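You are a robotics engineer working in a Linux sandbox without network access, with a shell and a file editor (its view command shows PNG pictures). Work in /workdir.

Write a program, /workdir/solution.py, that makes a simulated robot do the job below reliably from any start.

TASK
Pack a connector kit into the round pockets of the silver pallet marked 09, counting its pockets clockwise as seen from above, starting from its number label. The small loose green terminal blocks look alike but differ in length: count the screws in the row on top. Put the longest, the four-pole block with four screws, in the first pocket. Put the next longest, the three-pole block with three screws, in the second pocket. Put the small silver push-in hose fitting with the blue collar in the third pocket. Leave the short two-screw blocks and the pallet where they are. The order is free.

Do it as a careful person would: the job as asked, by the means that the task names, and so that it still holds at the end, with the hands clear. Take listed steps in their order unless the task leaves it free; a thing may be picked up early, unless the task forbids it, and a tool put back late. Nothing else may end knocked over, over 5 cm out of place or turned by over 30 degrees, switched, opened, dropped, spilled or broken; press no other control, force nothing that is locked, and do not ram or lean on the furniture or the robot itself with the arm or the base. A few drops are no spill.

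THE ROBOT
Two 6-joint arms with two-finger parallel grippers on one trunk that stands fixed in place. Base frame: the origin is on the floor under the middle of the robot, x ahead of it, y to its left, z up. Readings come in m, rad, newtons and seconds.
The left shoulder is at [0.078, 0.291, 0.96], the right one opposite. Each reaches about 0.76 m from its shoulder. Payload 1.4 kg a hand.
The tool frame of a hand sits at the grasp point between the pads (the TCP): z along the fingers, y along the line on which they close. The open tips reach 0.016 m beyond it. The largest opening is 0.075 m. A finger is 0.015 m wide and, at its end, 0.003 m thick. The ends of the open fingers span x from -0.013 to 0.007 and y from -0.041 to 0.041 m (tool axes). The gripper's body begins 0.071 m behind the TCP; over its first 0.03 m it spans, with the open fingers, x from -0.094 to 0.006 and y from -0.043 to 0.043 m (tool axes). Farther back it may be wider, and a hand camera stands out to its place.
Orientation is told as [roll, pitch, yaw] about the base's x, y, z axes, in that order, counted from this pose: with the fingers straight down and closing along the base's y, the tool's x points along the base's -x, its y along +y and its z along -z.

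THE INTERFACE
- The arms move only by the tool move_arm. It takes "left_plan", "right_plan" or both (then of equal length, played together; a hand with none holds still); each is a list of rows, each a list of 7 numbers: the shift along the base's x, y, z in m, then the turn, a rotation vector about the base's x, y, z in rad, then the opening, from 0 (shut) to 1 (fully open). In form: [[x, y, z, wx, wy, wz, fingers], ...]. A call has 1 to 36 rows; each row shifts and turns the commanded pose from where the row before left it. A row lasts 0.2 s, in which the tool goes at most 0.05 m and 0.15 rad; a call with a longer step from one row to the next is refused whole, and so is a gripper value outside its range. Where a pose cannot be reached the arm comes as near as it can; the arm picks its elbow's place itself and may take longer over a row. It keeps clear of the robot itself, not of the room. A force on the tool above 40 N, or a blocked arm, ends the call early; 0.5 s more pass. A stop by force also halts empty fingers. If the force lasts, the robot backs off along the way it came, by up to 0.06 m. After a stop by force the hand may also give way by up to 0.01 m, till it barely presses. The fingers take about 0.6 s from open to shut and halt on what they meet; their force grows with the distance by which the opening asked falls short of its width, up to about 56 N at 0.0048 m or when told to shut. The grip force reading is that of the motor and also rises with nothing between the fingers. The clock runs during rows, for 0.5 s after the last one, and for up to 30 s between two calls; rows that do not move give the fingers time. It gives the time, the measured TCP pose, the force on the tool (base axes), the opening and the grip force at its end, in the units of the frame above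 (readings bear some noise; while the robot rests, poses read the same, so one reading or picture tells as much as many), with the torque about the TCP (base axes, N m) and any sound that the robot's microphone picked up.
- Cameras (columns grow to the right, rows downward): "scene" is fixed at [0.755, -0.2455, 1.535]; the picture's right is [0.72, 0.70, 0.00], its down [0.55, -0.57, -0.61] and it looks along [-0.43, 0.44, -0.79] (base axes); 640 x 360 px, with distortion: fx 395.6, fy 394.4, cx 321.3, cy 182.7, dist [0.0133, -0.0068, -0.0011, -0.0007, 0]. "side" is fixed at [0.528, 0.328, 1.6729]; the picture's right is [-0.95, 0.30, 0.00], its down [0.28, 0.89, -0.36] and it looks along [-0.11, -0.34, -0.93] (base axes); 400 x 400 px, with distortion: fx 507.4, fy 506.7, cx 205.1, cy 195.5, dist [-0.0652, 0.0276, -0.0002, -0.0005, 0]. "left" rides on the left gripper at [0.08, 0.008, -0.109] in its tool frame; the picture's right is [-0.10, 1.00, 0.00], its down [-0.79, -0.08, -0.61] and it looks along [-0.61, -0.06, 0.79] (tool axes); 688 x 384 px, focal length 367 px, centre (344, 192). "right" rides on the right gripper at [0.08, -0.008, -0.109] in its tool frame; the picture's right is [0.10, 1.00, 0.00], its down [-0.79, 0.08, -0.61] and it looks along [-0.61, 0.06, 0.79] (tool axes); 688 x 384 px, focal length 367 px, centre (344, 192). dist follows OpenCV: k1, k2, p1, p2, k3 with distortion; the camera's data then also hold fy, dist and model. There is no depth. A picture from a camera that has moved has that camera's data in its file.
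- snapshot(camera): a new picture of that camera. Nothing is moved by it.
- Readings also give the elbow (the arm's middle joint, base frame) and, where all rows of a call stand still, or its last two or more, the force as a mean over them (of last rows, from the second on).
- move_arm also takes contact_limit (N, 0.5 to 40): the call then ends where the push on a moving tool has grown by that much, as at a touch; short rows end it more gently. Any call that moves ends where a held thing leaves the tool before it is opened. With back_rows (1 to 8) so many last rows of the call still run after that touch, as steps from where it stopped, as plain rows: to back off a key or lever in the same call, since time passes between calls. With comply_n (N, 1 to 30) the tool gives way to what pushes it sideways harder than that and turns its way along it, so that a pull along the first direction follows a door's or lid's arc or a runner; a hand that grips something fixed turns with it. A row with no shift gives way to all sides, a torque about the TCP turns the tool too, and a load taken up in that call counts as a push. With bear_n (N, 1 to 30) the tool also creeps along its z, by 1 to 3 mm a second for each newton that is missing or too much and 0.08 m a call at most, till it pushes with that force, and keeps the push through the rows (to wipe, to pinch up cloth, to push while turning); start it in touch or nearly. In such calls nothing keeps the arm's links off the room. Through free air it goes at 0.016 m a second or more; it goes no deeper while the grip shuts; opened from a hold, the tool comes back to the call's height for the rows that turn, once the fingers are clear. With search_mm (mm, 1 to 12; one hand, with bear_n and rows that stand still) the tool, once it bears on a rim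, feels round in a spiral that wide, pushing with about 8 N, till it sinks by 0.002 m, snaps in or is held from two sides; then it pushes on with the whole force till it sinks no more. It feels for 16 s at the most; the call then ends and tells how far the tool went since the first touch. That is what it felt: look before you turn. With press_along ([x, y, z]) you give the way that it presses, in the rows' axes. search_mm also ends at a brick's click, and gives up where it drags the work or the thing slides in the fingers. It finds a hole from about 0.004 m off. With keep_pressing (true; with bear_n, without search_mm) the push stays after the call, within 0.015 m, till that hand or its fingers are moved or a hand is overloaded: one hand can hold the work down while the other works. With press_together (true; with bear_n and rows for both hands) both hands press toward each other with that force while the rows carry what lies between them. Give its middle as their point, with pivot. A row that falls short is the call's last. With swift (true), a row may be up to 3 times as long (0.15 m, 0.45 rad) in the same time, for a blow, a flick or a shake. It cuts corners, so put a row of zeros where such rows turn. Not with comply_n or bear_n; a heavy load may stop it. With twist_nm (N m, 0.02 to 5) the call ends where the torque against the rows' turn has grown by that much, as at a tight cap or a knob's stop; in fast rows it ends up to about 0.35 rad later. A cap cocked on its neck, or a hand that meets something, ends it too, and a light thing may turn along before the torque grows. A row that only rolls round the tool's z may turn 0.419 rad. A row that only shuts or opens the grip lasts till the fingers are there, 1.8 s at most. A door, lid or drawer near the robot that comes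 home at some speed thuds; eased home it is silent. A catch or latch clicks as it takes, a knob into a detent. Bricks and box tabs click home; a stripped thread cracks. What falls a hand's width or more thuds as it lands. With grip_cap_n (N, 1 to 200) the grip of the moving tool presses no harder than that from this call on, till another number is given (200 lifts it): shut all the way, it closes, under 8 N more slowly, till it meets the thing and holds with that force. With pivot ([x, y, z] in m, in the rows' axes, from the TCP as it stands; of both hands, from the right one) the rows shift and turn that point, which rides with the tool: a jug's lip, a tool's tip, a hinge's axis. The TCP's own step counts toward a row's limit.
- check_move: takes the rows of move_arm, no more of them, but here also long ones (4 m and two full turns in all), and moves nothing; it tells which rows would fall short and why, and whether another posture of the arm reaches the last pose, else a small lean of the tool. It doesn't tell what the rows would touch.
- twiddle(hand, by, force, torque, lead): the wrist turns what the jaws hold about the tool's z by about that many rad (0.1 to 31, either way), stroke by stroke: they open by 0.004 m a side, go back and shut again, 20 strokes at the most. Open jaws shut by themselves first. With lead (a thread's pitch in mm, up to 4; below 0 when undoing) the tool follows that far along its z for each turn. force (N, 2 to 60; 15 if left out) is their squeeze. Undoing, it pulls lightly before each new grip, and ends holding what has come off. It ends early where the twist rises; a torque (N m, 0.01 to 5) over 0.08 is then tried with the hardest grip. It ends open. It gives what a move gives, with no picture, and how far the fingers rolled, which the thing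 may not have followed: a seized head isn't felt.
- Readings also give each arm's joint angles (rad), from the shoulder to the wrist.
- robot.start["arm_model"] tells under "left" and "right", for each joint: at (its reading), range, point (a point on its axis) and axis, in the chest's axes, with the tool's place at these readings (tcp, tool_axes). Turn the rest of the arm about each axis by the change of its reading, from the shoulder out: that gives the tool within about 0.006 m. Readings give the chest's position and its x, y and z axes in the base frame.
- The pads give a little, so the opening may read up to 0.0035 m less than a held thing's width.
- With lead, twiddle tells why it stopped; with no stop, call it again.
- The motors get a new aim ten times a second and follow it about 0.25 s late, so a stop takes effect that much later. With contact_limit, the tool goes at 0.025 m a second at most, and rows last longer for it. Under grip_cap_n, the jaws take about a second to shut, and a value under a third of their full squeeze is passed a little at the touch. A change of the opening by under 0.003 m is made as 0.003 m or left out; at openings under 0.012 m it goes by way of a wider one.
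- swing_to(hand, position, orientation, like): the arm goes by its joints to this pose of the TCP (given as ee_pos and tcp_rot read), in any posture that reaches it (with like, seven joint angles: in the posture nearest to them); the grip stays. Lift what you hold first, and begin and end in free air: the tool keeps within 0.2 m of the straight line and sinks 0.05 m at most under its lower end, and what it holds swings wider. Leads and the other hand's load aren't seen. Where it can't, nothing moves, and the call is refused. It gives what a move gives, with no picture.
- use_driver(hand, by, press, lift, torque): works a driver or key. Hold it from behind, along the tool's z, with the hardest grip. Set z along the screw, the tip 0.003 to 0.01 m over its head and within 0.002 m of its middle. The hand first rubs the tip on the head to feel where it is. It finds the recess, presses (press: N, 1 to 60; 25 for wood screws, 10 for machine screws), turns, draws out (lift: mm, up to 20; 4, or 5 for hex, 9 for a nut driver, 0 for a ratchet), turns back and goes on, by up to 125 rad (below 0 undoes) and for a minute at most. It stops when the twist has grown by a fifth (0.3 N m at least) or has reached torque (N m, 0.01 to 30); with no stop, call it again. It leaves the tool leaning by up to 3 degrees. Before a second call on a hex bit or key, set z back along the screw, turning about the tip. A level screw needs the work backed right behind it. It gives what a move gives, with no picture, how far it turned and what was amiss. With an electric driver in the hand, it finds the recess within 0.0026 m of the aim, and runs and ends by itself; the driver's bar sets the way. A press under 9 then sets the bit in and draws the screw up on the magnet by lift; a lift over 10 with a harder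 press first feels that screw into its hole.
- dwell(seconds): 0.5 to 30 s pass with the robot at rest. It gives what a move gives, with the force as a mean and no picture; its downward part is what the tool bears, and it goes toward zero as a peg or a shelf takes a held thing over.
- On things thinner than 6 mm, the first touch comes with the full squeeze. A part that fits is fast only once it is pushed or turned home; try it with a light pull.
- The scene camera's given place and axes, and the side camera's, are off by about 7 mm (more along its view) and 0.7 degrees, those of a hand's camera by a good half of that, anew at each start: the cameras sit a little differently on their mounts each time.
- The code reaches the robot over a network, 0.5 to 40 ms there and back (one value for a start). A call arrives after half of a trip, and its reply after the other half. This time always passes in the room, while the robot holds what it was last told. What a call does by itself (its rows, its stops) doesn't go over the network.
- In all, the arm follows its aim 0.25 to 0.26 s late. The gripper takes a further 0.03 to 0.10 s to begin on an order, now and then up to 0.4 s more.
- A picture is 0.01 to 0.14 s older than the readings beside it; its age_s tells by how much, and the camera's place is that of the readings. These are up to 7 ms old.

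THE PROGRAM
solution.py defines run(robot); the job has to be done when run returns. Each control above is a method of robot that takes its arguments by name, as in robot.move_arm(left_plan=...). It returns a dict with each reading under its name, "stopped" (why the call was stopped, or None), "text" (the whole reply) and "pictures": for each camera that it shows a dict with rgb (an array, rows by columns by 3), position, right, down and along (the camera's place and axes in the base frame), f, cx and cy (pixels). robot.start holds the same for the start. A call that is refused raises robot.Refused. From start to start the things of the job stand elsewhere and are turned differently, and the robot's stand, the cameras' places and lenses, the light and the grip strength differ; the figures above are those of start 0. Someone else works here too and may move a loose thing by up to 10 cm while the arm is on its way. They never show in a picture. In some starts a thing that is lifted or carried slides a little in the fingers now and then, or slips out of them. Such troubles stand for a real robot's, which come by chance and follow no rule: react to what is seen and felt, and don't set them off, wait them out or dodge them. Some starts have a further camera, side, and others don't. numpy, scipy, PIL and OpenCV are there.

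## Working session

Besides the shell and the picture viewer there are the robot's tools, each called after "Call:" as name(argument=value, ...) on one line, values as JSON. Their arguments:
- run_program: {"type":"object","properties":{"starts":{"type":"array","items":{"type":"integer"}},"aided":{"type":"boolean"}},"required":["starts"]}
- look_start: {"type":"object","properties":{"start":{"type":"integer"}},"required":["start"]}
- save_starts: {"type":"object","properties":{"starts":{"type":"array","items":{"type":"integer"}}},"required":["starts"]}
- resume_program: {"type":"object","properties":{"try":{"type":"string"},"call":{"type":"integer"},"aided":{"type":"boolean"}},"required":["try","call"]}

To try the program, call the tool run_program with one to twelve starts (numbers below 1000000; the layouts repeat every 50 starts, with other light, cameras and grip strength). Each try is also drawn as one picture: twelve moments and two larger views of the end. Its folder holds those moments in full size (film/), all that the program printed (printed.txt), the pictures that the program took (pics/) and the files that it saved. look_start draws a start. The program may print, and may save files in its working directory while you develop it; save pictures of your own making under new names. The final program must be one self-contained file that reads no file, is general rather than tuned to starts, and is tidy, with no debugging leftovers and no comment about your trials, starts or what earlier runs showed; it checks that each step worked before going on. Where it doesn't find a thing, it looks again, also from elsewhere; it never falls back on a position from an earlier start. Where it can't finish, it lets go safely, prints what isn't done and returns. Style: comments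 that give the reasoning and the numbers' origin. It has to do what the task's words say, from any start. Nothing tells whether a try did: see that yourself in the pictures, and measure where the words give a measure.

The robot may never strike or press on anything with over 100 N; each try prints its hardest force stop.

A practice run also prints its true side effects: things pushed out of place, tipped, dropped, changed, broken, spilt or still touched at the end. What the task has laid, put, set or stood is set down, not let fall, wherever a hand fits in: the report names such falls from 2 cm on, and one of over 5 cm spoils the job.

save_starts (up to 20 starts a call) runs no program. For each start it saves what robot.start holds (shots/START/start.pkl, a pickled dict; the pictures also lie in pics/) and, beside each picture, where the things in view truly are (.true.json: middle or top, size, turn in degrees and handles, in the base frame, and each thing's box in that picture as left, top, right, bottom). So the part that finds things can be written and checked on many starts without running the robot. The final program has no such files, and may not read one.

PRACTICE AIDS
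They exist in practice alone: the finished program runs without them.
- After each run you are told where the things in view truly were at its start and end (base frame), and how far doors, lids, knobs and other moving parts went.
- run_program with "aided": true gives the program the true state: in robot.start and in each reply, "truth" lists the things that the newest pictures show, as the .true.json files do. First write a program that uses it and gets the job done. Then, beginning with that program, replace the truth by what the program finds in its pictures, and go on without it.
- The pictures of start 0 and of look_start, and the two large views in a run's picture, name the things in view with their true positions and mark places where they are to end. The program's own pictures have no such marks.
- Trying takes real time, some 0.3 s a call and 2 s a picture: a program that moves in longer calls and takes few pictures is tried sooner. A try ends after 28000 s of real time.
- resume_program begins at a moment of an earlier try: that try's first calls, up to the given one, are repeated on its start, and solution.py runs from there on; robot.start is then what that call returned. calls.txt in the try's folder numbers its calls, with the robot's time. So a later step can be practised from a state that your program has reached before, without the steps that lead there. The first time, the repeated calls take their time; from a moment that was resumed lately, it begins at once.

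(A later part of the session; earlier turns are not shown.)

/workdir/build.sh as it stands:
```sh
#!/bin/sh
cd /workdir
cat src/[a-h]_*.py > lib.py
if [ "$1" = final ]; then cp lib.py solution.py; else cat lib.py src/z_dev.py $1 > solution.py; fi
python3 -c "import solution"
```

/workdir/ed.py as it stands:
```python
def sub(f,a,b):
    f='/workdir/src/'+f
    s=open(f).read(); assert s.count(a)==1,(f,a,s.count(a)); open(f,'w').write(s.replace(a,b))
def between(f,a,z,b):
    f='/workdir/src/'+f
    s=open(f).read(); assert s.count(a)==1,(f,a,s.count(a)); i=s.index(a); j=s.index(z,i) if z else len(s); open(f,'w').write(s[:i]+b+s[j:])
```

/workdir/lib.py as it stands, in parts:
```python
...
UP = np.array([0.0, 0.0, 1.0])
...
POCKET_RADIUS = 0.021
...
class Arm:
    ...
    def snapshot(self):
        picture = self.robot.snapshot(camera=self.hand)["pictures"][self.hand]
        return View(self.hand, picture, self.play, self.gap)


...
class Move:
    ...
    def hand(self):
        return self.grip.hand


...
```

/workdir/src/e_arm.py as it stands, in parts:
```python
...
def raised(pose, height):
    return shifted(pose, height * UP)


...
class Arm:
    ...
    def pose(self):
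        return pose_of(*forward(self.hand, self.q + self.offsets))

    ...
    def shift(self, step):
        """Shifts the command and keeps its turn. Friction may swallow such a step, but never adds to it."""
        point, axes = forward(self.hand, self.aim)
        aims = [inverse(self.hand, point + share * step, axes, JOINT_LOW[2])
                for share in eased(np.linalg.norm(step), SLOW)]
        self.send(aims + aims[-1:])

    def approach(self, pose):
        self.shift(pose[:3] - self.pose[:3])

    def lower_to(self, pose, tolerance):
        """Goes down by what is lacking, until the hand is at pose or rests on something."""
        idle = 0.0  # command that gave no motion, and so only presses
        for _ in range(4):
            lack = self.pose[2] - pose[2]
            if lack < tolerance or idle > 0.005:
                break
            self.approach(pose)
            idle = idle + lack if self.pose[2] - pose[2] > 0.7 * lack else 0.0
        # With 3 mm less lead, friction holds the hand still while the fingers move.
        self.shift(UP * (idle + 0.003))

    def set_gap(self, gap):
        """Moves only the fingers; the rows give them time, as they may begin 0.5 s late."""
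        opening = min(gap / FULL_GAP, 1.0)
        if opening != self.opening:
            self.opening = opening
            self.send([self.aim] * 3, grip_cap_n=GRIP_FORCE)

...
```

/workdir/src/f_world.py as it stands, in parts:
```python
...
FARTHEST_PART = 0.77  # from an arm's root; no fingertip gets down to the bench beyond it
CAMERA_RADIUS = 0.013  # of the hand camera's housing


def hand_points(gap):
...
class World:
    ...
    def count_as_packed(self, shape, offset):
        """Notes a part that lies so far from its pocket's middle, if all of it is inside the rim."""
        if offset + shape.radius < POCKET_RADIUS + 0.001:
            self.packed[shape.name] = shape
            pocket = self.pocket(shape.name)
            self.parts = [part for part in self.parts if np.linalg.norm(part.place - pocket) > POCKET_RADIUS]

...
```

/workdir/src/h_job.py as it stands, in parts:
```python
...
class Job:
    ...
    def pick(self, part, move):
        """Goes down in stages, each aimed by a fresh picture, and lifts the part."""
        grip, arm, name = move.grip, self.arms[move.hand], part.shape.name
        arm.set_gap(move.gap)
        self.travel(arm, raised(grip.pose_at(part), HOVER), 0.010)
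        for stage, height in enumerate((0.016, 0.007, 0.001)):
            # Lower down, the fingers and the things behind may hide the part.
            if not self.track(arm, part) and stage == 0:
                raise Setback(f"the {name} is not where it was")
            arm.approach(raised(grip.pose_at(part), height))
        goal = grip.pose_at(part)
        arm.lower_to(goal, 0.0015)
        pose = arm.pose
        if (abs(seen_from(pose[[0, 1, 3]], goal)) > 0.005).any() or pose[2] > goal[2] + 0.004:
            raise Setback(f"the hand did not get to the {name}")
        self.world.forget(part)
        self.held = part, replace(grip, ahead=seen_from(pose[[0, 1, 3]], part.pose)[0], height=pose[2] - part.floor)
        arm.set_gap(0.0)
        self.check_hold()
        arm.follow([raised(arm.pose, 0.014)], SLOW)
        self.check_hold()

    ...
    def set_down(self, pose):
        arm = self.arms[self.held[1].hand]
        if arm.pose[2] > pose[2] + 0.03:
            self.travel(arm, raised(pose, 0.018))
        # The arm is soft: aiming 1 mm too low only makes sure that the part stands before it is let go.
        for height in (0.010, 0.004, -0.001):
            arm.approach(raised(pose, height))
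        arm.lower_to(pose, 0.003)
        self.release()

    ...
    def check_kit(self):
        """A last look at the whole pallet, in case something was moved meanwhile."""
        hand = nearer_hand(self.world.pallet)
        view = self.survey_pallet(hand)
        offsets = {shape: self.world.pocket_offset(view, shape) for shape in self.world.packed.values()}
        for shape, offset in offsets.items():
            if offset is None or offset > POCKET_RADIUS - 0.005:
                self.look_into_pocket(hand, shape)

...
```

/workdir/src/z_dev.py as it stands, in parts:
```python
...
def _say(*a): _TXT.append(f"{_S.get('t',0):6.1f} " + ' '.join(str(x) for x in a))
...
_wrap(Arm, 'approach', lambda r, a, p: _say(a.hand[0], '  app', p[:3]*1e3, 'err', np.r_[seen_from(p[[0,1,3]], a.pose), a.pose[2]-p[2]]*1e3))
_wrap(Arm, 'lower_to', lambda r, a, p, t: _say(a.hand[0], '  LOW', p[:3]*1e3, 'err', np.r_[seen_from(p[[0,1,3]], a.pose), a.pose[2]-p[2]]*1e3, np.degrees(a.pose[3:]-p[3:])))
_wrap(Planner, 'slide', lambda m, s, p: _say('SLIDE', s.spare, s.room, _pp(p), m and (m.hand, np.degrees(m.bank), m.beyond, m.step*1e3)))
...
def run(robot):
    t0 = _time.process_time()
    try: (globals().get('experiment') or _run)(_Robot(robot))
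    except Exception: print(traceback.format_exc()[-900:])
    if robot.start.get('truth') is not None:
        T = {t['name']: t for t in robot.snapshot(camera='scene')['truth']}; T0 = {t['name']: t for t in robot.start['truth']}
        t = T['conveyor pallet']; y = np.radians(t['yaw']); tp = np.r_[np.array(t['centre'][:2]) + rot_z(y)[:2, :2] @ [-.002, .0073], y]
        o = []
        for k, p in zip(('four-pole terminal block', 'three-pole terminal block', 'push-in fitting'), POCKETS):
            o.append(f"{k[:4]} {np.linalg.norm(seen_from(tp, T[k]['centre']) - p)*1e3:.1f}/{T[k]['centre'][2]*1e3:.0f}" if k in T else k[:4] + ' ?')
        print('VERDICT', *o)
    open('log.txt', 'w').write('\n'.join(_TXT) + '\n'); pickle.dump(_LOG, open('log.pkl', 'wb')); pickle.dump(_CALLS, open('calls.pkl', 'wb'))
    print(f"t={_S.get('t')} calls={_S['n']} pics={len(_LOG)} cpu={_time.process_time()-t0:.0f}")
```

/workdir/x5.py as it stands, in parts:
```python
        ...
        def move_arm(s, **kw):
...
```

```bash
cd /workdir && for n in four three fitting; do echo $n; grep -h " pocket $n" runs/01[6-8]_*/log.txt runs/020_*/log.txt | awk '{print $NF}' | sort -n | tr '\n' ' '; echo; done; grep " pocket " runs/01[6-8]_*/log.txt runs/020_*/log.txt | awk '$NF>6.5 && $NF!="None"' | cut -c1-120
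cat > x6.py <<'EOF'
def experiment(robot):
    def show(tag, m=None):
        r = robot.snapshot(camera='left')
        print(tag, m and (np.array(m['left_ee_pos'])*1e3, m['left_force']), [(np.array(t['centre'])*1e3, t['tilt'], t['foot_top_z'][0]) for t in r['truth'] if t['name'].startswith('thre')])
    show('before')
    for i in range(4):
        m = robot.move_arm(left_plan=[[0,0,-0.003,0,0,0,0]]*2+[[0]*7]*2); show('down', m)
    for i in range(4):
        m = robot.move_arm(left_plan=[[0,0,0.003,0,0,0,0]]*2+[[0]*7]*2); show('up', m)
    o = 24.8/75
    m = robot.move_arm(left_plan=[[0,0,0,0,0,0,o]]*3, grip_cap_n=25)
    show('open', m)
    m = robot.move_arm(left_plan=[[0,0,0.004,0,0,0,o]]*8); show('up', m)
EOF
./build.sh x6.py
```

```text
four
None None None None None None None None None None None None 0.4 0.5 0.6 0.7 0.7 0.7 0.8 0.8 0.8 1.0 1.0 1.0 1.1 1.1 1.1 1.2 1.4 1.5 1.5 1.6 1.6 1.7 1.7 1.7 1.8 1.8 1.9 1.9 1.9 2.1 2.2 2.2 2.2 2.2 2.4 2.5 2.5 2.5 2.6 2.6 2.7 2.9 2.9 3.0 3.0 3.1 3.3 3.3 3.4 3.7 3.9 4.0 4.1 4.2 4.2 4.9 4.9 4.9 5.5 5.9 6.4 6.8 
three
None None None None None None None None None None 0.2 0.3 0.3 0.4 0.5 0.6 0.8 0.8 0.8 0.9 0.9 0.9 0.9 1.0 1.0 1.0 1.0 1.1 1.1 1.1 1.2 1.2 1.4 1.5 1.5 1.5 1.8 1.8 1.9 1.9 1.9 2.1 2.3 2.3 2.3 2.3 2.4 2.5 2.5 2.6 2.8 3.1 3.1 3.2 3.4 3.5 3.6 3.7 3.8 3.9 4.0 4.1 5.1 5.7 5.8 6.4 6.5 7.1 7.2 7.2 10.0 10.0 
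fitting
None None None None None None None None 0.5 0.5 0.5 0.5 0.6 0.6 0.6 0.7 0.7 0.8 0.9 0.9 1.0 1.1 1.2 1.3 1.3 1.7 1.7 1.7 1.8 1.8 1.9 1.9 2.0 2.0 2.1 2.1 2.2 2.2 2.3 2.4 2.4 2.5 2.5 2.5 2.5 2.6 2.6 2.7 2.7 2.8 2.8 2.9 3.2 3.3 3.8 3.9 4.0 4.0 4.2 4.3 4.6 4.9 5.3 5.5 6.0 6.0 6.1 6.2 7.8 
runs/017_start24/log.txt: 235.0  pocket three-pole block 7.2
runs/017_start28/log.txt: 247.6  pocket fitting 7.8
runs/017_start29/log.txt: 261.8  pocket four-pole block 6.8
runs/018_start34/log.txt: 203.3  pocket three-pole block 7.1
runs/020_start61/log.txt: 253.5  pocket three-pole block 7.2
runs/020_start69/log.txt: 140.5  pocket three-pole block 10.0
runs/020_start69/log.txt: 314.2  pocket three-pole block 10.0
```

Call:
resume_program(try="020_start69", call=72, aided=true)

```text
start 69: the program ran to its end; ended at 146 s after 22 calls; force stops 0; side effects: none; picture: runs/022_start69/film.png
truly, at the start (base frame, m): four-pole terminal block middle [0.686, -0.06, 0.787], turned -90.0 degrees; front right pocket of pallet nine top [0.546, 0.195, 0.811], turned 170.0 degrees; three-pole terminal block middle [0.596, -0.04, 0.787], turned -90.0 degrees; front left pocket of pallet nine top [0.615, 0.182, 0.811], turned 170.0 degrees; push-in fitting middle [0.573, -0.187, 0.79], turned -93.0 degrees; rear left pocket of pallet nine top [0.594, 0.065, 0.811], turned 170.0 degrees; conveyor pallet middle [0.569, 0.137, 0.797], turned 170.0 degrees
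truly, at the end (base frame, m): four-pole terminal block middle [0.686, -0.06, 0.787], turned -90.0 degrees; front right pocket of pallet nine top [0.546, 0.195, 0.811], turned 170.0 degrees; three-pole terminal block middle [0.618, 0.183, 0.818], turned -102.0 degrees; front left pocket of pallet nine top [0.615, 0.182, 0.811], turned 170.0 degrees; push-in fitting middle [0.597, 0.068, 0.821], turned -70.0 degrees; rear left pocket of pallet nine top [0.594, 0.065, 0.811], turned 170.0 degrees; conveyor pallet middle [0.569, 0.137, 0.797], turned 170.0 degrees; capacitor middle [0.792, 0.152, 0.796], turned -87.0 degrees; relay middle [0.792, 0.227, 0.791], turned -87.0 degrees; circuit board middle [0.805, 0.19, 0.783], turned -87.0 degrees; two-pole terminal block middle [0.83, 0.097, 0.787], turned -65.0 degrees; plug-in relay middle [0.852, -0.005, 0.789], turned -70.0 degrees; two-pole terminal block middle [0.676, -0.13, 0.787], turned -90.0 degrees; cylinder housing middle [0.792, -0.088, 0.796], turned -90.0 degrees; plug-in relay middle [0.871, -0.044, 0.789], turned -105.0 degrees; cylinder housing middle [0.838, -0.088, 0.796], turned 21.0 degrees
before None [(array([613., 184., 822.]), 89, 0.815)]
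down (array([608.3, 183.3, 838.4]), [0.2, 0.1, 2.0]) [(array([614., 184., 820.]), 89, 0.813)]
down (array([610.4, 183.2, 836.3]), [-0.7, -1.3, 2.0]) [(array([616., 184., 818.]), 88, 0.811)]
down (array([613.7, 182.2, 836. ]), [-0.4, 0.9, 3.4]) [(array([620., 183., 818.]), 87, 0.811)]
down (array([615.5, 181.6, 836. ]), [-0.4, 0.6, 5.3]) [(array([622., 182., 818.]), 86, 0.811)]
up (array([615.6, 181.9, 836.4]), [-0.8, -0.4, 3.0]) [(array([622., 182., 818.]), 86, 0.811)]
up (array([615.7, 181.9, 836.7]), [-1.8, 0.0, 0.9]) [(array([622., 182., 818.]), 86, 0.811)]
up (array([614.8, 182.2, 836.8]), [-1.1, -0.2, -0.1]) [(array([621., 183., 818.]), 87, 0.811)]
up (array([612.4, 182.4, 837.2]), [0.3, -0.1, -2.2]) [(array([618., 183., 818.]), 88, 0.811)]
open (array([607.3, 183. , 833.5]), [-1.3, 0.5, -1.0]) [(array([618., 183., 818.]), 90, 0.811)]
up (array([603.2, 183.8, 856.3]), [-0.1, 0.4, -3.9]) [(array([618., 183., 818.]), 90, 0.811)]
VERDICT four 290.0/787 thre 4.0/818 push 4.4/821
t=145.8 calls=21 pics=0 cpu=0
```

```bash
cd /workdir && cp -r src src_ctx5 && cat ed.py && python3 - <<'EOF'
from ed import *
between('src/e_arm.py','    def lower_to(self, pose, tolerance):','    def set_gap(self, gap):','''    def lower_to(self, pose, beyond=0.0):
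        """Sinks in small steps to pose, and by beyond under it, unless the hand comes to rest on something."""
        idle = 0.0  # command that gave no motion, and so only presses, with 0.3 N per mm
        for _ in range(7):
            before = self.pose[2]
            step = min(before - pose[2] + beyond, 0.004)
            # Friction alone may swallow 10 mm, so a hand that halts too high is urged on for longer.
            if step < 0.0015 or idle > (0.003 if before < pose[2] + 0.003 else 0.010):
                break
            self.approach(np.r_[pose[:2], before - step, pose[3:]])
            sunk = before - self.pose[2]
            idle = max(step - sunk, 0.0) + idle * (sunk < step / 2)
        # With 3 mm less lead, friction holds the hand still while the fingers move.
        self.shift(UP * (idle + 0.003))

''')
sub('src/h_job.py','arm.lower_to(goal, 0.0015)','arm.lower_to(goal)')
sub('src/h_job.py','''        # The arm is soft: aiming 1 mm too low only makes sure that the part stands before it is let go.
        for height in (0.010, 0.004, -0.001):
            arm.approach(raised(pose, height))
        arm.lower_to(pose, 0.003)
''','''        for height in (0.010, 0.004, 0.0):
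            arm.approach(raised(pose, height))
        # The height is known to some 3 mm, and a block that is let go from 2 mm up may tip over.
        arm.lower_to(pose, beyond=0.008)
''')
sub('src/f_world.py','''        """Notes a part that lies so far from its pocket's middle, if all of it is inside the rim."""
        if offset + shape.radius < POCKET_RADIUS + 0.001:
''','''        """Notes a part that lies so far from its pocket's middle, if that is near enough."""
        if offset < OFF_CENTRE:
''')
sub('src/f_world.py','''CAMERA_RADIUS = 0.013  # of the hand camera's housing
''','''CAMERA_RADIUS = 0.013  # of the hand camera's housing
OFF_CENTRE = 0.008  # how far from a pocket's middle the longest block still fits inside the rim
''')
sub('src/h_job.py','offset > POCKET_RADIUS - 0.005:','offset > OFF_CENTRE + 0.003:  # from so far, it reads 3 mm off')
sub('src/z_dev.py',"lambda r, a, p, t: _say(a.hand[0], '  LOW'","lambda r, a, p, **t: _say(a.hand[0], '  LOW'")
sub('src/z_dev.py','''{T[k]['centre'][2]*1e3:.0f}"''','''{T[k]['centre'][2]*1e3:.0f}/{T[k]['tilt']}"''')
EOF
./build.sh && grep -n "lower_to" src/*.py
```

```text
def sub(f,a,b):
    f='/workdir/src/'+f
    s=open(f).read(); assert s.count(a)==1,(f,a,s.count(a)); open(f,'w').write(s.replace(a,b))
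def between(f,a,z,b):
    f='/workdir/src/'+f
    s=open(f).read(); assert s.count(a)==1,(f,a,s.count(a)); i=s.index(a); j=s.index(z,i) if z else len(s); open(f,'w').write(s[:i]+b+s[j:])
src/e_arm.py:146:    def lower_to(self, pose, tolerance):
src/h_job.py:204:        arm.lower_to(goal, 0.0015)
src/h_job.py:260:        arm.lower_to(pose, 0.003)
src/z_dev.py:32:_wrap(Arm, 'lower_to', lambda r, a, p, t: _say(a.hand[0], '  LOW', p[:3]*1e3, 'err', np.r_[seen_from(p[[0,1,3]], a.pose), a.pose[2]-p[2]]*1e3, np.degrees(a.pose[3:]-p[3:])))Traceback (most recent call last):
  File "<stdin>", line 2, in <module>
  File "/workdir/ed.py", line 6, in between
    s=open(f).read(); assert s.count(a)==1,(f,a,s.count(a)); i=s.index(a); j=s.index(z,i) if z else len(s); open(f,'w').write(s[:i]+b+s[j:])
      ~~~~^^^
FileNotFoundError: [Errno 2] No such file or directory: '/workdir/src/src/e_arm.py'
```

Call:
run_program(starts=[69,70,71,72,73,74,75,76,77,78,79,80], aided=true)

```text
start 69: the program ran to its end; ended at 256 s after 138 calls; force stops 0; side effects: none; picture: runs/023_start69/film.png
truly, at the start (base frame, m): four-pole terminal block middle [0.686, -0.06, 0.787], turned -90.0 degrees; front right pocket of pallet nine top [0.546, 0.195, 0.811], turned 170.0 degrees; three-pole terminal block middle [0.596, -0.04, 0.787], turned -90.0 degrees; front left pocket of pallet nine top [0.615, 0.182, 0.811], turned 170.0 degrees; push-in fitting middle [0.573, -0.187, 0.79], turned -93.0 degrees; rear left pocket of pallet nine top [0.594, 0.065, 0.811], turned 170.0 degrees; conveyor pallet middle [0.569, 0.137, 0.797], turned 170.0 degrees
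truly, at the end (base frame, m): four-pole terminal block middle [0.544, 0.196, 0.818], turned -102.0 degrees; front right pocket of pallet nine top [0.546, 0.195, 0.811], turned 170.0 degrees; three-pole terminal block middle [0.616, 0.183, 0.819], turned -102.0 degrees; front left pocket of pallet nine top [0.615, 0.182, 0.811], turned 170.0 degrees; push-in fitting middle [0.597, 0.069, 0.821], turned -54.0 degrees; rear left pocket of pallet nine top [0.594, 0.065, 0.811], turned 170.0 degrees; conveyor pallet middle [0.569, 0.137, 0.797], turned 170.0 degrees
The kit is packed.
VERDICT four 2.8/818 thre 2.2/819 push 5.1/821
t=256.4 calls=137 pics=39 cpu=15

start 70: the program ran to its end; ended at 241 s after 128 calls; force stops 0; side effects: none; picture: runs/023_start70/film.png
truly, at the start (base frame, m): four-pole terminal block middle [0.636, -0.06, 0.787], turned -90.0 degrees; front right pocket of pallet nine top [0.536, 0.128, 0.811], turned -89.0 degrees; three-pole terminal block middle [0.546, -0.04, 0.787], turned -90.0 degrees; front left pocket of pallet nine top [0.535, 0.198, 0.811], turned -89.0 degrees; push-in fitting middle [0.479, -0.023, 0.79], turned 11.0 degrees; rear left pocket of pallet nine top [0.654, 0.2, 0.811], turned -89.0 degrees; conveyor pallet middle [0.588, 0.162, 0.797], turned -89.0 degrees
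truly, at the end (base frame, m): four-pole terminal block middle [0.539, 0.132, 0.818], turned -47.0 degrees; front right pocket of pallet nine top [0.536, 0.128, 0.811], turned -89.0 degrees; three-pole terminal block middle [0.53, 0.2, 0.818], turned -102.0 degrees; front left pocket of pallet nine top [0.535, 0.198, 0.811], turned -89.0 degrees; push-in fitting middle [0.653, 0.201, 0.821], turned 21.0 degrees; rear left pocket of pallet nine top [0.654, 0.2, 0.811], turned -89.0 degrees; conveyor pallet middle [0.588, 0.162, 0.797], turned -89.0 degrees
Setback: the four-pole block is not where it was.
The kit is packed.
VERDICT four 4.4/818 thre 5.9/818 push 1.3/821
t=240.7 calls=127 pics=38 cpu=13

start 71: the program ran to its end; ended at 600 s after 284 calls; force stops 0; side effects: none; picture: runs/023_start71/film.png
truly, at the start (base frame, m): four-pole terminal block middle [0.586, -0.11, 0.787], turned -90.0 degrees; front right pocket of pallet nine top [0.515, 0.042, 0.811], turned -25.0 degrees; three-pole terminal block middle [0.496, -0.09, 0.787], turned -90.0 degrees; front left pocket of pallet nine top [0.451, 0.071, 0.811], turned -25.0 degrees; push-in fitting middle [0.494, -0.266, 0.79], turned -80.0 degrees; rear left pocket of pallet nine top [0.501, 0.18, 0.811], turned -25.0 degrees; conveyor pallet middle [0.507, 0.103, 0.797], turned -25.0 degrees; two-pole terminal block middle [0.576, -0.18, 0.787], turned -90.0 degrees; cylinder housing middle [0.692, -0.138, 0.796], turned -90.0 degrees; cylinder housing middle [0.692, -0.185, 0.796], turned -53.0 degrees; cylinder housing middle [0.692, -0.232, 0.796], turned -16.0 degrees
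truly, at the end (base frame, m): four-pole terminal block middle [0.512, 0.04, 0.818], turned -52.0 degrees; front right pocket of pallet nine top [0.515, 0.042, 0.811], turned -25.0 degrees; three-pole terminal block middle [0.449, 0.068, 0.818], turned -45.0 degrees; front left pocket of pallet nine top [0.451, 0.071, 0.811], turned -25.0 degrees; push-in fitting middle [0.494, -0.266, 0.79], turned -80.0 degrees; rear left pocket of pallet nine top [0.501, 0.18, 0.811], turned -25.0 degrees; conveyor pallet middle [0.507, 0.103, 0.797], turned -25.0 degrees; two-pole terminal block middle [0.576, -0.18, 0.787], turned -90.0 degrees; piston middle [0.692, -0.371, 0.794], turned -90.0 degrees; piston middle [0.692, -0.335, 0.794], turned -90.0 degrees; parts tray middle [0.714, -0.465, 0.788], turned -90.0 degrees; piston middle [0.692, -0.299, 0.794], turned -90.0 degrees
Setback: the fitting is not where it seemed to be.
Setback: the fitting is not where it seemed to be.
Setback: the fitting is not where it seemed to be.
Not done, as what is left was not found. Not packed: fitting.
VERDICT four 3.5/818 thre 4.4/818 push 444.9/790
t=599.8 calls=283 pics=114 cpu=66

start 72: the program ran to its end; ended at 259 s after 139 calls; force stops 0; side effects: none; picture: runs/023_start72/film.png
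truly, at the start (base frame, m): four-pole terminal block middle [0.636, -0.06, 0.787], turned -90.0 degrees; front right pocket of pallet nine top [0.462, 0.077, 0.811], turned -116.0 degrees; three-pole terminal block middle [0.546, -0.04, 0.787], turned -90.0 degrees; front left pocket of pallet nine top [0.493, 0.14, 0.811], turned -116.0 degrees; push-in fitting middle [0.623, -0.204, 0.79], turned 88.0 degrees; rear left pocket of pallet nine top [0.6, 0.088, 0.811], turned -116.0 degrees; conveyor pallet middle [0.524, 0.084, 0.797], turned -116.0 degrees
truly, at the end (base frame, m): four-pole terminal block middle [0.457, 0.074, 0.818], turned -46.0 degrees; front right pocket of pallet nine top [0.462, 0.077, 0.811], turned -116.0 degrees; three-pole terminal block middle [0.493, 0.139, 0.819], turned -111.0 degrees; front left pocket of pallet nine top [0.493, 0.14, 0.811], turned -116.0 degrees; push-in fitting middle [0.599, 0.088, 0.821], turned 105.0 degrees; rear left pocket of pallet nine top [0.6, 0.088, 0.811], turned -116.0 degrees; conveyor pallet middle [0.524, 0.084, 0.797], turned -116.0 degrees
The kit is packed.
VERDICT four 6.8/818 thre 1.0/819 push 0.9/821
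t=259.0 calls=138 pics=39 cpu=14

start 73: the program ran to its end; ended at 277 s after 151 calls; force stops 0; side effects: none; picture: runs/023_start73/film.png
truly, at the start (base frame, m): four-pole terminal block middle [0.586, -0.06, 0.787], turned -90.0 degrees; front right pocket of pallet nine top [0.536, 0.304, 0.811], turned 125.0 degrees; three-pole terminal block middle [0.496, -0.04, 0.787], turned -90.0 degrees; front left pocket of pallet nine top [0.577, 0.247, 0.811], turned 125.0 degrees; push-in fitting middle [0.386, -0.043, 0.79], turned -142.0 degrees; rear left pocket of pallet nine top [0.48, 0.178, 0.811], turned 125.0 degrees; conveyor pallet middle [0.513, 0.247, 0.797], turned 125.0 degrees
truly, at the end (base frame, m): four-pole terminal block middle [0.536, 0.304, 0.818], turned -90.0 degrees; front right pocket of pallet nine top [0.536, 0.304, 0.811], turned 125.0 degrees; three-pole terminal block middle [0.572, 0.247, 0.818], turned -98.0 degrees; front left pocket of pallet nine top [0.577, 0.247, 0.811], turned 125.0 degrees; push-in fitting middle [0.48, 0.179, 0.821], turned -107.0 degrees; rear left pocket of pallet nine top [0.48, 0.178, 0.811], turned 125.0 degrees; conveyor pallet middle [0.513, 0.247, 0.797], turned 125.0 degrees; coil spring middle [0.694, -0.43, 0.792], turned -70.0 degrees; coil spring middle [0.694, -0.381, 0.792], turned -90.0 degrees
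Setback: the three-pole block is not where it was.
Setback: the three-pole block is not where it seemed to be.
The kit is packed.
VERDICT four 0.8/818 thre 4.6/818 push 0.5/821
t=276.6 calls=150 pics=43 cpu=14

start 74: the program ran to its end; ended at 256 s after 141 calls; force stops 0; side effects: none; picture: runs/023_start74/film.png
truly, at the start (base frame, m): four-pole terminal block middle [0.636, -0.11, 0.787], turned -90.0 degrees; front right pocket of pallet nine top [0.644, 0.18, 0.811], turned 92.0 degrees; three-pole terminal block middle [0.546, -0.09, 0.787], turned -90.0 degrees; front left pocket of pallet nine top [0.647, 0.11, 0.811], turned 92.0 degrees; push-in fitting middle [0.44, -0.11, 0.79], turned 169.0 degrees; rear left pocket of pallet nine top [0.528, 0.106, 0.811], turned 92.0 degrees; conveyor pallet middle [0.593, 0.145, 0.797], turned 92.0 degrees
truly, at the end (base frame, m): four-pole terminal block middle [0.644, 0.18, 0.818], turned -102.0 degrees; front right pocket of pallet nine top [0.644, 0.18, 0.811], turned 92.0 degrees; three-pole terminal block middle [0.643, 0.112, 0.818], turned -109.0 degrees; front left pocket of pallet nine top [0.647, 0.11, 0.811], turned 92.0 degrees; push-in fitting middle [0.529, 0.107, 0.821], turned -173.0 degrees; rear left pocket of pallet nine top [0.528, 0.106, 0.811], turned 92.0 degrees; conveyor pallet middle [0.593, 0.145, 0.797], turned 92.0 degrees
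The kit is packed.
VERDICT four 0.5/818 thre 3.7/818 push 1.6/821
t=255.8 calls=140 pics=39 cpu=13

start 75: the program ran to its end; ended at 294 s after 160 calls; force stops 0; side effects: none; picture: runs/023_start75/film.png
truly, at the start (base frame, m): four-pole terminal block middle [0.686, -0.06, 0.787], turned -90.0 degrees; front right pocket of pallet nine top [0.709, 0.113, 0.811], turned 6.0 degrees; three-pole terminal block middle [0.596, -0.04, 0.787], turned -90.0 degrees; front left pocket of pallet nine top [0.64, 0.105, 0.811], turned 6.0 degrees; push-in fitting middle [0.643, -0.051, 0.79], turned 99.0 degrees; rear left pocket of pallet nine top [0.627, 0.223, 0.811], turned 6.0 degrees; conveyor pallet middle [0.671, 0.161, 0.797], turned 6.0 degrees
truly, at the end (base frame, m): four-pole terminal block middle [0.705, 0.114, 0.818], turned -106.0 degrees; front right pocket of pallet nine top [0.709, 0.113, 0.811], turned 6.0 degrees; three-pole terminal block middle [0.638, 0.106, 0.818], turned -108.0 degrees; front left pocket of pallet nine top [0.64, 0.105, 0.811], turned 6.0 degrees; push-in fitting middle [0.627, 0.224, 0.821], turned 118.0 degrees; rear left pocket of pallet nine top [0.627, 0.223, 0.811], turned 6.0 degrees; conveyor pallet middle [0.671, 0.161, 0.797], turned 6.0 degrees
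The kit is packed.
VERDICT four 4.2/818 thre 1.9/818 push 0.8/821
t=294.0 calls=159 pics=43 cpu=25

start 76: the program ran to its end; ended at 226 s after 121 calls; force stops 0; side effects: none; picture: runs/023_start76/film.png
truly, at the start (base frame, m): four-pole terminal block middle [0.636, -0.06, 0.787], turned -90.0 degrees; front right pocket of pallet nine top [0.466, 0.147, 0.811], turned -155.0 degrees; three-pole terminal block middle [0.546, -0.04, 0.787], turned -90.0 degrees; front left pocket of pallet nine top [0.53, 0.177, 0.811], turned -155.0 degrees; push-in fitting middle [0.601, -0.223, 0.79], turned 151.0 degrees; rear left pocket of pallet nine top [0.58, 0.068, 0.811], turned -155.0 degrees; conveyor pallet middle [0.518, 0.114, 0.797], turned -155.0 degrees; two-pole terminal block middle [0.626, -0.13, 0.787], turned -90.0 degrees
truly, at the end (base frame, m): four-pole terminal block middle [0.467, 0.146, 0.818], turned -42.0 degrees; front right pocket of pallet nine top [0.466, 0.147, 0.811], turned -155.0 degrees; three-pole terminal block middle [0.528, 0.178, 0.818], turned -104.0 degrees; front left pocket of pallet nine top [0.53, 0.177, 0.811], turned -155.0 degrees; push-in fitting middle [0.581, 0.071, 0.821], turned -154.0 degrees; rear left pocket of pallet nine top [0.58, 0.068, 0.811], turned -155.0 degrees; conveyor pallet middle [0.518, 0.114, 0.797], turned -155.0 degrees
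The kit is packed.
VERDICT four 1.3/818 thre 2.0/818 push 2.3/821
t=226.1 calls=120 pics=35 cpu=11

start 77: the program ran to its end; ended at 263 s after 141 calls; force stops 0; side effects: none; picture: runs/023_start77/film.png
truly, at the start (base frame, m): four-pole terminal block middle [0.636, -0.06, 0.787], turned -90.0 degrees; front right pocket of pallet nine top [0.556, 0.174, 0.811], turned 103.0 degrees; three-pole terminal block middle [0.546, -0.04, 0.787], turned -90.0 degrees; front left pocket of pallet nine top [0.572, 0.106, 0.811], turned 103.0 degrees; push-in fitting middle [0.606, -0.233, 0.79], turned 111.0 degrees; rear left pocket of pallet nine top [0.456, 0.08, 0.811], turned 103.0 degrees; conveyor pallet middle [0.513, 0.13, 0.797], turned 103.0 degrees; two-pole terminal block middle [0.626, -0.13, 0.787], turned -90.0 degrees
truly, at the end (base frame, m): four-pole terminal block middle [0.554, 0.174, 0.818], turned -104.0 degrees; front right pocket of pallet nine top [0.556, 0.174, 0.811], turned 103.0 degrees; three-pole terminal block middle [0.568, 0.106, 0.818], turned -111.0 degrees; front left pocket of pallet nine top [0.572, 0.106, 0.811], turned 103.0 degrees; push-in fitting middle [0.455, 0.08, 0.821], turned 134.0 degrees; rear left pocket of pallet nine top [0.456, 0.08, 0.811], turned 103.0 degrees; conveyor pallet middle [0.513, 0.13, 0.797], turned 103.0 degrees
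The kit is packed.
VERDICT four 2.2/818 thre 3.9/818 push 1.7/821
t=263.5 calls=140 pics=39 cpu=12

start 78: the program ran to its end; ended at 268 s after 139 calls; force stops 0; side effects: none; picture: runs/023_start78/film.png
truly, at the start (base frame, m): four-pole terminal block middle [0.636, -0.11, 0.787], turned -90.0 degrees; front right pocket of pallet nine top [0.608, 0.213, 0.811], turned 91.0 degrees; three-pole terminal block middle [0.546, -0.09, 0.787], turned -90.0 degrees; front left pocket of pallet nine top [0.609, 0.143, 0.811], turned 91.0 degrees; push-in fitting middle [0.539, -0.189, 0.79], turned -106.0 degrees; rear left pocket of pallet nine top [0.49, 0.141, 0.811], turned 91.0 degrees; conveyor pallet middle [0.556, 0.179, 0.797], turned 91.0 degrees
truly, at the end (base frame, m): four-pole terminal block middle [0.606, 0.214, 0.818], turned -99.0 degrees; front right pocket of pallet nine top [0.608, 0.213, 0.811], turned 91.0 degrees; three-pole terminal block middle [0.607, 0.145, 0.818], turned -106.0 degrees; front left pocket of pallet nine top [0.609, 0.143, 0.811], turned 91.0 degrees; push-in fitting middle [0.492, 0.145, 0.821], turned -73.0 degrees; rear left pocket of pallet nine top [0.49, 0.141, 0.811], turned 91.0 degrees; conveyor pallet middle [0.556, 0.179, 0.797], turned 91.0 degrees
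The kit is packed.
VERDICT four 1.9/818 thre 2.4/818 push 4.4/821
t=268.5 calls=138 pics=39 cpu=13

start 79: the program ran to its end; ended at 255 s after 141 calls; force stops 0; side effects: none; picture: runs/023_start79/film.png
truly, at the start (base frame, m): four-pole terminal block middle [0.636, -0.01, 0.787], turned -90.0 degrees; front right pocket of pallet nine top [0.469, 0.114, 0.811], turned -107.0 degrees; three-pole terminal block middle [0.546, 0.01, 0.787], turned -90.0 degrees; front left pocket of pallet nine top [0.489, 0.181, 0.811], turned -107.0 degrees; push-in fitting middle [0.658, -0.094, 0.79], turned -167.0 degrees; rear left pocket of pallet nine top [0.603, 0.148, 0.811], turned -107.0 degrees; conveyor pallet middle [0.529, 0.131, 0.797], turned -107.0 degrees; two-pole terminal block middle [0.626, -0.08, 0.787], turned -90.0 degrees
truly, at the end (base frame, m): four-pole terminal block middle [0.47, 0.115, 0.818], turned -45.0 degrees; front right pocket of pallet nine top [0.469, 0.114, 0.811], turned -107.0 degrees; three-pole terminal block middle [0.488, 0.181, 0.818], turned -106.0 degrees; front left pocket of pallet nine top [0.489, 0.181, 0.811], turned -107.0 degrees; push-in fitting middle [0.602, 0.148, 0.821], turned -165.0 degrees; rear left pocket of pallet nine top [0.603, 0.148, 0.811], turned -107.0 degrees; conveyor pallet middle [0.529, 0.131, 0.797], turned -107.0 degrees
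The kit is packed.
VERDICT four 0.3/818 thre 2.2/818 push 1.8/821
t=254.8 calls=140 pics=39 cpu=14

start 80: the program ran to its end; ended at 194 s after 112 calls; force stops 0; side effects: none; picture: runs/023_start80/film.png
truly, at the start (base frame, m): four-pole terminal block middle [0.636, -0.06, 0.787], turned -90.0 degrees; front right pocket of pallet nine top [0.667, 0.07, 0.811], turned 6.0 degrees; three-pole terminal block middle [0.546, -0.04, 0.787], turned -90.0 degrees; front left pocket of pallet nine top [0.597, 0.063, 0.811], turned 6.0 degrees; push-in fitting middle [0.586, -0.088, 0.79], turned -141.0 degrees; rear left pocket of pallet nine top [0.585, 0.182, 0.811], turned 6.0 degrees; conveyor pallet middle [0.629, 0.119, 0.797], turned 6.0 degrees
truly, at the end (base frame, m): four-pole terminal block middle [0.666, 0.07, 0.818], turned -110.0 degrees; front right pocket of pallet nine top [0.667, 0.07, 0.811], turned 6.0 degrees; three-pole terminal block middle [0.6, 0.061, 0.819], turned -113.0 degrees; front left pocket of pallet nine top [0.597, 0.063, 0.811], turned 6.0 degrees; push-in fitting middle [0.586, 0.181, 0.821], turned -104.0 degrees; rear left pocket of pallet nine top [0.585, 0.182, 0.811], turned 6.0 degrees; conveyor pallet middle [0.629, 0.119, 0.797], turned 6.0 degrees
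The kit is packed.
VERDICT four 1.3/818 thre 3.3/819 push 0.6/821
t=193.7 calls=111 pics=33 cpu=15
```

```bash
cd /workdir && python3 - <<'EOF'
from ed import *
between('e_arm.py','    def lower_to(self, pose, tolerance):','    def set_gap(self, gap):','''    def lower_to(self, pose, beyond=0.0):
        """Sinks in small steps to pose, and by beyond under it, unless the hand comes to rest on something."""
        idle = 0.0  # command that gave no motion, and so only presses, with 0.3 N per mm
        for _ in range(7):
            before = self.pose[2]
            step = min(before - pose[2] + beyond, 0.004)
            # Friction alone may swallow 10 mm, so a hand that halts too high is urged on for longer.
            if step < 0.0015 or idle > (0.003 if before < pose[2] + 0.003 else 0.010):
                break
            self.approach(np.r_[pose[:2], before - step, pose[3:]])
            sunk = before - self.pose[2]
            idle = max(step - sunk, 0.0) + idle * (sunk < step / 2)
        # With 3 mm less lead, friction holds the hand still while the fingers move.
        self.shift(UP * (idle + 0.003))

''')
sub('h_job.py','arm.lower_to(goal, 0.0015)','arm.lower_to(goal)')
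sub('h_job.py','''        # The arm is soft: aiming 1 mm too low only makes sure that the part stands before it is let go.
        for height in (0.010, 0.004, -0.001):
            arm.approach(raised(pose, height))
        arm.lower_to(pose, 0.003)
''','''        for height in (0.010, 0.004, 0.0):
            arm.approach(raised(pose, height))
        # The height is known to some 3 mm, and a block that is let go from 2 mm up may tip over.
        arm.lower_to(pose, beyond=0.008)
''')
sub('f_world.py','''        """Notes a part that lies so far from its pocket's middle, if all of it is inside the rim."""
        if offset + shape.radius < POCKET_RADIUS + 0.001:
''','''        """Notes a part that lies so far from its pocket's middle, if that is near enough."""
        if offset < OFF_CENTRE:
''')
sub('f_world.py','''CAMERA_RADIUS = 0.013  # of the hand camera's housing
''','''CAMERA_RADIUS = 0.013  # of the hand camera's housing
OFF_CENTRE = 0.008  # how far from a pocket's middle the longest block still fits inside the rim
''')
sub('h_job.py','offset > POCKET_RADIUS - 0.005:','offset > OFF_CENTRE + 0.003:  # from so far, it reads 3 mm off')
sub('z_dev.py',"lambda r, a, p, t: _say(a.hand[0], '  LOW'","lambda r, a, p, **t: _say(a.hand[0], '  LOW'")
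sub('z_dev.py','''{T[k]['centre'][2]*1e3:.0f}"''','''{T[k]['centre'][2]*1e3:.0f}/{T[k]['tilt']}"''')
EOF
./build.sh && grep -n "lower_to" src/*.py | cut -c1-100; grep -v "  app\|pallet\| to \[" runs/023_start71/log.txt | sed 's/four\[.*//' | grep -n "fit\|RECOV" | cut -c1-230 | head -60
```

```text
src/e_arm.py:146:    def lower_to(self, pose, beyond=0.0):
src/h_job.py:204:        arm.lower_to(goal)
src/h_job.py:260:        arm.lower_to(pose, beyond=0.008)
src/z_dev.py:32:_wrap(Arm, 'lower_to', lambda r, a, p, **t: _say(a.hand[0], '  LOW', p[:3]*1e3, 'err
33:  80.7  seen fitF(758,-160,90°,0,d34) | kept thr(491,-114,-5°,0,d24) two(735,10,35°,0,d25) two(567,-209,-5°,0,d25) fou(581,-139,-5°,0,d29)
61: 130.5  seen fitF(754,-162,90°,0,d34) | kept thr(491,-114,-5°,0,d24) two(735,10,35°,0,d25) two(567,-208,-5°,0,d21)
62: 130.5 PLAN 0.012 0.009 fitF(754,-162,90°,0,d34) ('left', 'right') None
63: 130.5 PLAN 0.006 0.009 fitF(754,-162,90°,0,d34) ('left', 'right') None
64: 130.5 PLAN 0.006 0.005 fitF(754,-162,90°,0,d34) ('left', 'right') None
65: 130.5 PLAN 0.012 0.009 fitF(686,-175,90°,0,d34) ('left', 'right') ('right', 'cost 9.2 pitch 42 twist -90', array([507. , 153.7, 811. ]))
66: 130.5 SLIDE 0.012 0.009 fitF(754,-162,90°,0,d34) ('right', np.float64(54.0), 0.005, array([-68.6, -13.7,   0. ]))
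69: 140.8 RECOVERED
73: 149.0  seen fitF(417,62,-15°,0,d38) | kept thr(491,-114,-5°,0,d24) two(567,-208,-5°,0,d21) two(729,8,20°,0,d26) fou?(680,155,-95°,0,d44)
74: 149.0 PLAN 0.012 0.009 fitF(417,62,-15°,0,d38) ('left', 'right') None
75: 149.0 PLAN 0.006 0.009 fitF(417,62,-15°,0,d38) ('left', 'right') None
76: 149.0 PLAN 0.006 0.005 fitF(417,62,-15°,0,d38) ('left', 'right') None
77: 149.0 PLAN 0.012 0.009 fitF(358,101,-15°,0,d38) ('left', 'right') ('left', 'cost 3.0 pitch 20 twist 0', array([506.9, 153.4, 811. ]))
78: 149.0 PLAN 0.012 0.009 fitF(348,75,-15°,0,d38) ('left', 'right') ('left', 'cost 3.0 pitch 20 twist 0', array([506.9, 153.4, 811. ]))
79: 149.0 PLAN 0.012 0.009 fitF(378,120,-15°,0,d38) ('left', 'right') ('left', 'cost 3.0 pitch 20 twist 0', array([506.9, 153.4, 811. ]))
80: 149.0 PLAN 0.012 0.009 fitF(375,90,-15°,0,d38) ('left', 'right') ('left', 'cost 3.0 pitch 20 twist 0', array([506.9, 153.4, 811. ]))
81: 149.0 PLAN 0.012 0.009 fitF(367,71,-15°,0,d38) ('left', 'right') ('left', 'cost 3.0 pitch 20 twist 0', array([506.9, 153.4, 811. ]))
82: 149.0 PLAN 0.012 0.009 fitF(389,104,-15°,0,d38) ('left', 'right') ('left', 'cost 3.0 pitch 20 twist 0', array([506.9, 153.4, 811. ]))
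83: 149.0 PLAN 0.012 0.009 fitF(392,79,-15°,0,d38) ('left', 'right') ('left', 'cost 3.0 pitch 20 twist 0', array([506.9, 153.4, 811. ]))
84: 149.0 PLAN 0.012 0.009 fitF(387,67,-15°,0,d38) ('left', 'right') ('left', 'cost 3.0 pitch 20 twist 0', array([506.9, 153.4, 811. ]))
85: 149.0 SLIDE 0.012 0.009 fitF(417,62,-15°,0,d38) None
86: 149.0 PLAN 0.006 0.009 fitF(358,101,-15°,0,d38) ('left', 'right') ('left', 'cost 3.0 pitch 20 twist 0', array([506.9, 153.4, 811. ]))
87: 149.0 PLAN 0.006 0.009 fitF(348,75,-15°,0,d38) ('left', 'right') ('left', 'cost 3.0 pitch 20 twist 0', array([506.9, 153.4, 811. ]))
88: 149.0 PLAN 0.006 0.009 fitF(378,120,-15°,0,d38) ('left', 'right') ('left', 'cost 3.0 pitch 20 twist 0', array([506.9, 153.4, 811. ]))
89: 149.0 PLAN 0.006 0.009 fitF(375,90,-15°,0,d38) ('left', 'right') ('left', 'cost 3.0 pitch 20 twist 0', array([506.9, 153.4, 811. ]))
90: 149.0 PLAN 0.006 0.009 fitF(367,71,-15°,0,d38) ('left', 'right') ('left', 'cost 3.0 pitch 20 twist 0', array([506.9, 153.4, 811. ]))
91: 149.0 PLAN 0.006 0.009 fitF(389,104,-15°,0,d38) ('left', 'right') ('left', 'cost 3.0 pitch 20 twist 0', array([506.9, 153.4, 811. ]))
92: 149.0 PLAN 0.006 0.009 fitF(392,79,-15°,0,d38) ('left', 'right') ('left', 'cost 3.0 pitch 20 twist 0', array([506.9, 153.4, 811. ]))
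93: 149.0 PLAN 0.006 0.009 fitF(387,67,-15°,0,d38) ('left', 'right') ('left', 'cost 3.0 pitch 20 twist 0', array([506.9, 153.4, 811. ]))
94: 149.0 SLIDE 0.006 0.009 fitF(417,62,-15°,0,d38) None
95: 149.0 PLAN 0.006 0.005 fitF(358,101,-15°,0,d38) ('left', 'right') ('left', 'cost 3.0 pitch 20 twist 0', array([506.9, 153.4, 811. ]))
96: 149.0 PLAN 0.006 0.005 fitF(348,75,-15°,0,d38) ('left', 'right') ('left', 'cost 3.0 pitch 20 twist 0', array([506.9, 153.4, 811. ]))
97: 149.0 PLAN 0.006 0.005 fitF(378,120,-15°,0,d38) ('left', 'right') ('left', 'cost 3.0 pitch 20 twist 0', array([506.9, 153.4, 811. ]))
98: 149.0 PLAN 0.006 0.005 fitF(375,90,-15°,0,d38) ('left', 'right') ('left', 'cost 3.0 pitch 20 twist 0', array([506.9, 153.4, 811. ]))
99: 149.0 PLAN 0.006 0.005 fitF(367,71,-15°,0,d38) ('left', 'right') ('left', 'cost 3.0 pitch 20 twist 0', array([506.9, 153.4, 811. ]))
100: 149.0 PLAN 0.006 0.005 fitF(389,104,-15°,0,d38) ('left', 'right') ('left', 'cost 3.0 pitch 20 twist 0', array([506.9, 153.4, 811. ]))
101: 149.0 PLAN 0.006 0.005 fitF(392,79,-15°,0,d38) ('left', 'right') ('left', 'cost 3.0 pitch 20 twist 0', array([506.9, 153.4, 811. ]))
102: 149.0 SLIDE 0.006 0.005 fitF(417,62,-15°,0,d38) ('left', np.float64(66.0), 0.0, array([-24.9,  16.7,   0. ]))
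105: 177.0 RECOVERED
119: 202.7  seen fitF(547,3,170°,0,d33) | kept thr(491,-114,-5°,0,d24) two(567,-208,-5°,0,d21) two(729,8,20°,0,d26)
120: 202.7 PLAN 0.012 0.009 fitF(547,3,170°,0,d33) ('left', 'right') None
121: 202.7 PLAN 0.006 0.009 fitF(547,3,170°,0,d33) ('left', 'right') None
122: 202.7 PLAN 0.006 0.005 fitF(547,3,170°,0,d33) ('left', 'right') None
123: 202.7 SLIDE 0.012 0.009 fitF(547,3,170°,0,d33) None
124: 202.7 SLIDE 0.006 0.009 fitF(547,3,170°,0,d33) None
125: 202.7 SLIDE 0.006 0.005 fitF(547,3,170°,0,d33) None
127: 224.1  seen thr(490,-115,-5°,0,d26) | kept two(567,-208,-5°,0,d21) two(729,8,20°,0,d26) fitF(547,3,170°,0,d33)
129: 227.3  seen | kept two(567,-208,-5°,0,d21) two(729,8,20°,0,d26) fitF(547,3,170°,0,d33) thr(490,-115,-5°,0,d26)
131: 229.7  seen thr(490,-115,-5°,0,d29) fit(477,-289,145°,0,d42) | kept two(567,-208,-5°,0,d21) two(729,8,20°,0,d26) fitF(547,3,170°,0,d33)
133: 239.9  seen | kept two(567,-208,-5°,0,d21) two(729,8,20°,0,d26) thr(490,-115,-5°,0,d29) fit(477,-289,145°,0,d42)
135: 249.0  seen | kept two(567,-208,-5°,0,d21) two(729,8,20°,0,d26) thr(490,-115,-5°,0,d29) fit(477,-289,145°,0,d42)
136: 253.1 RECOVERED
```

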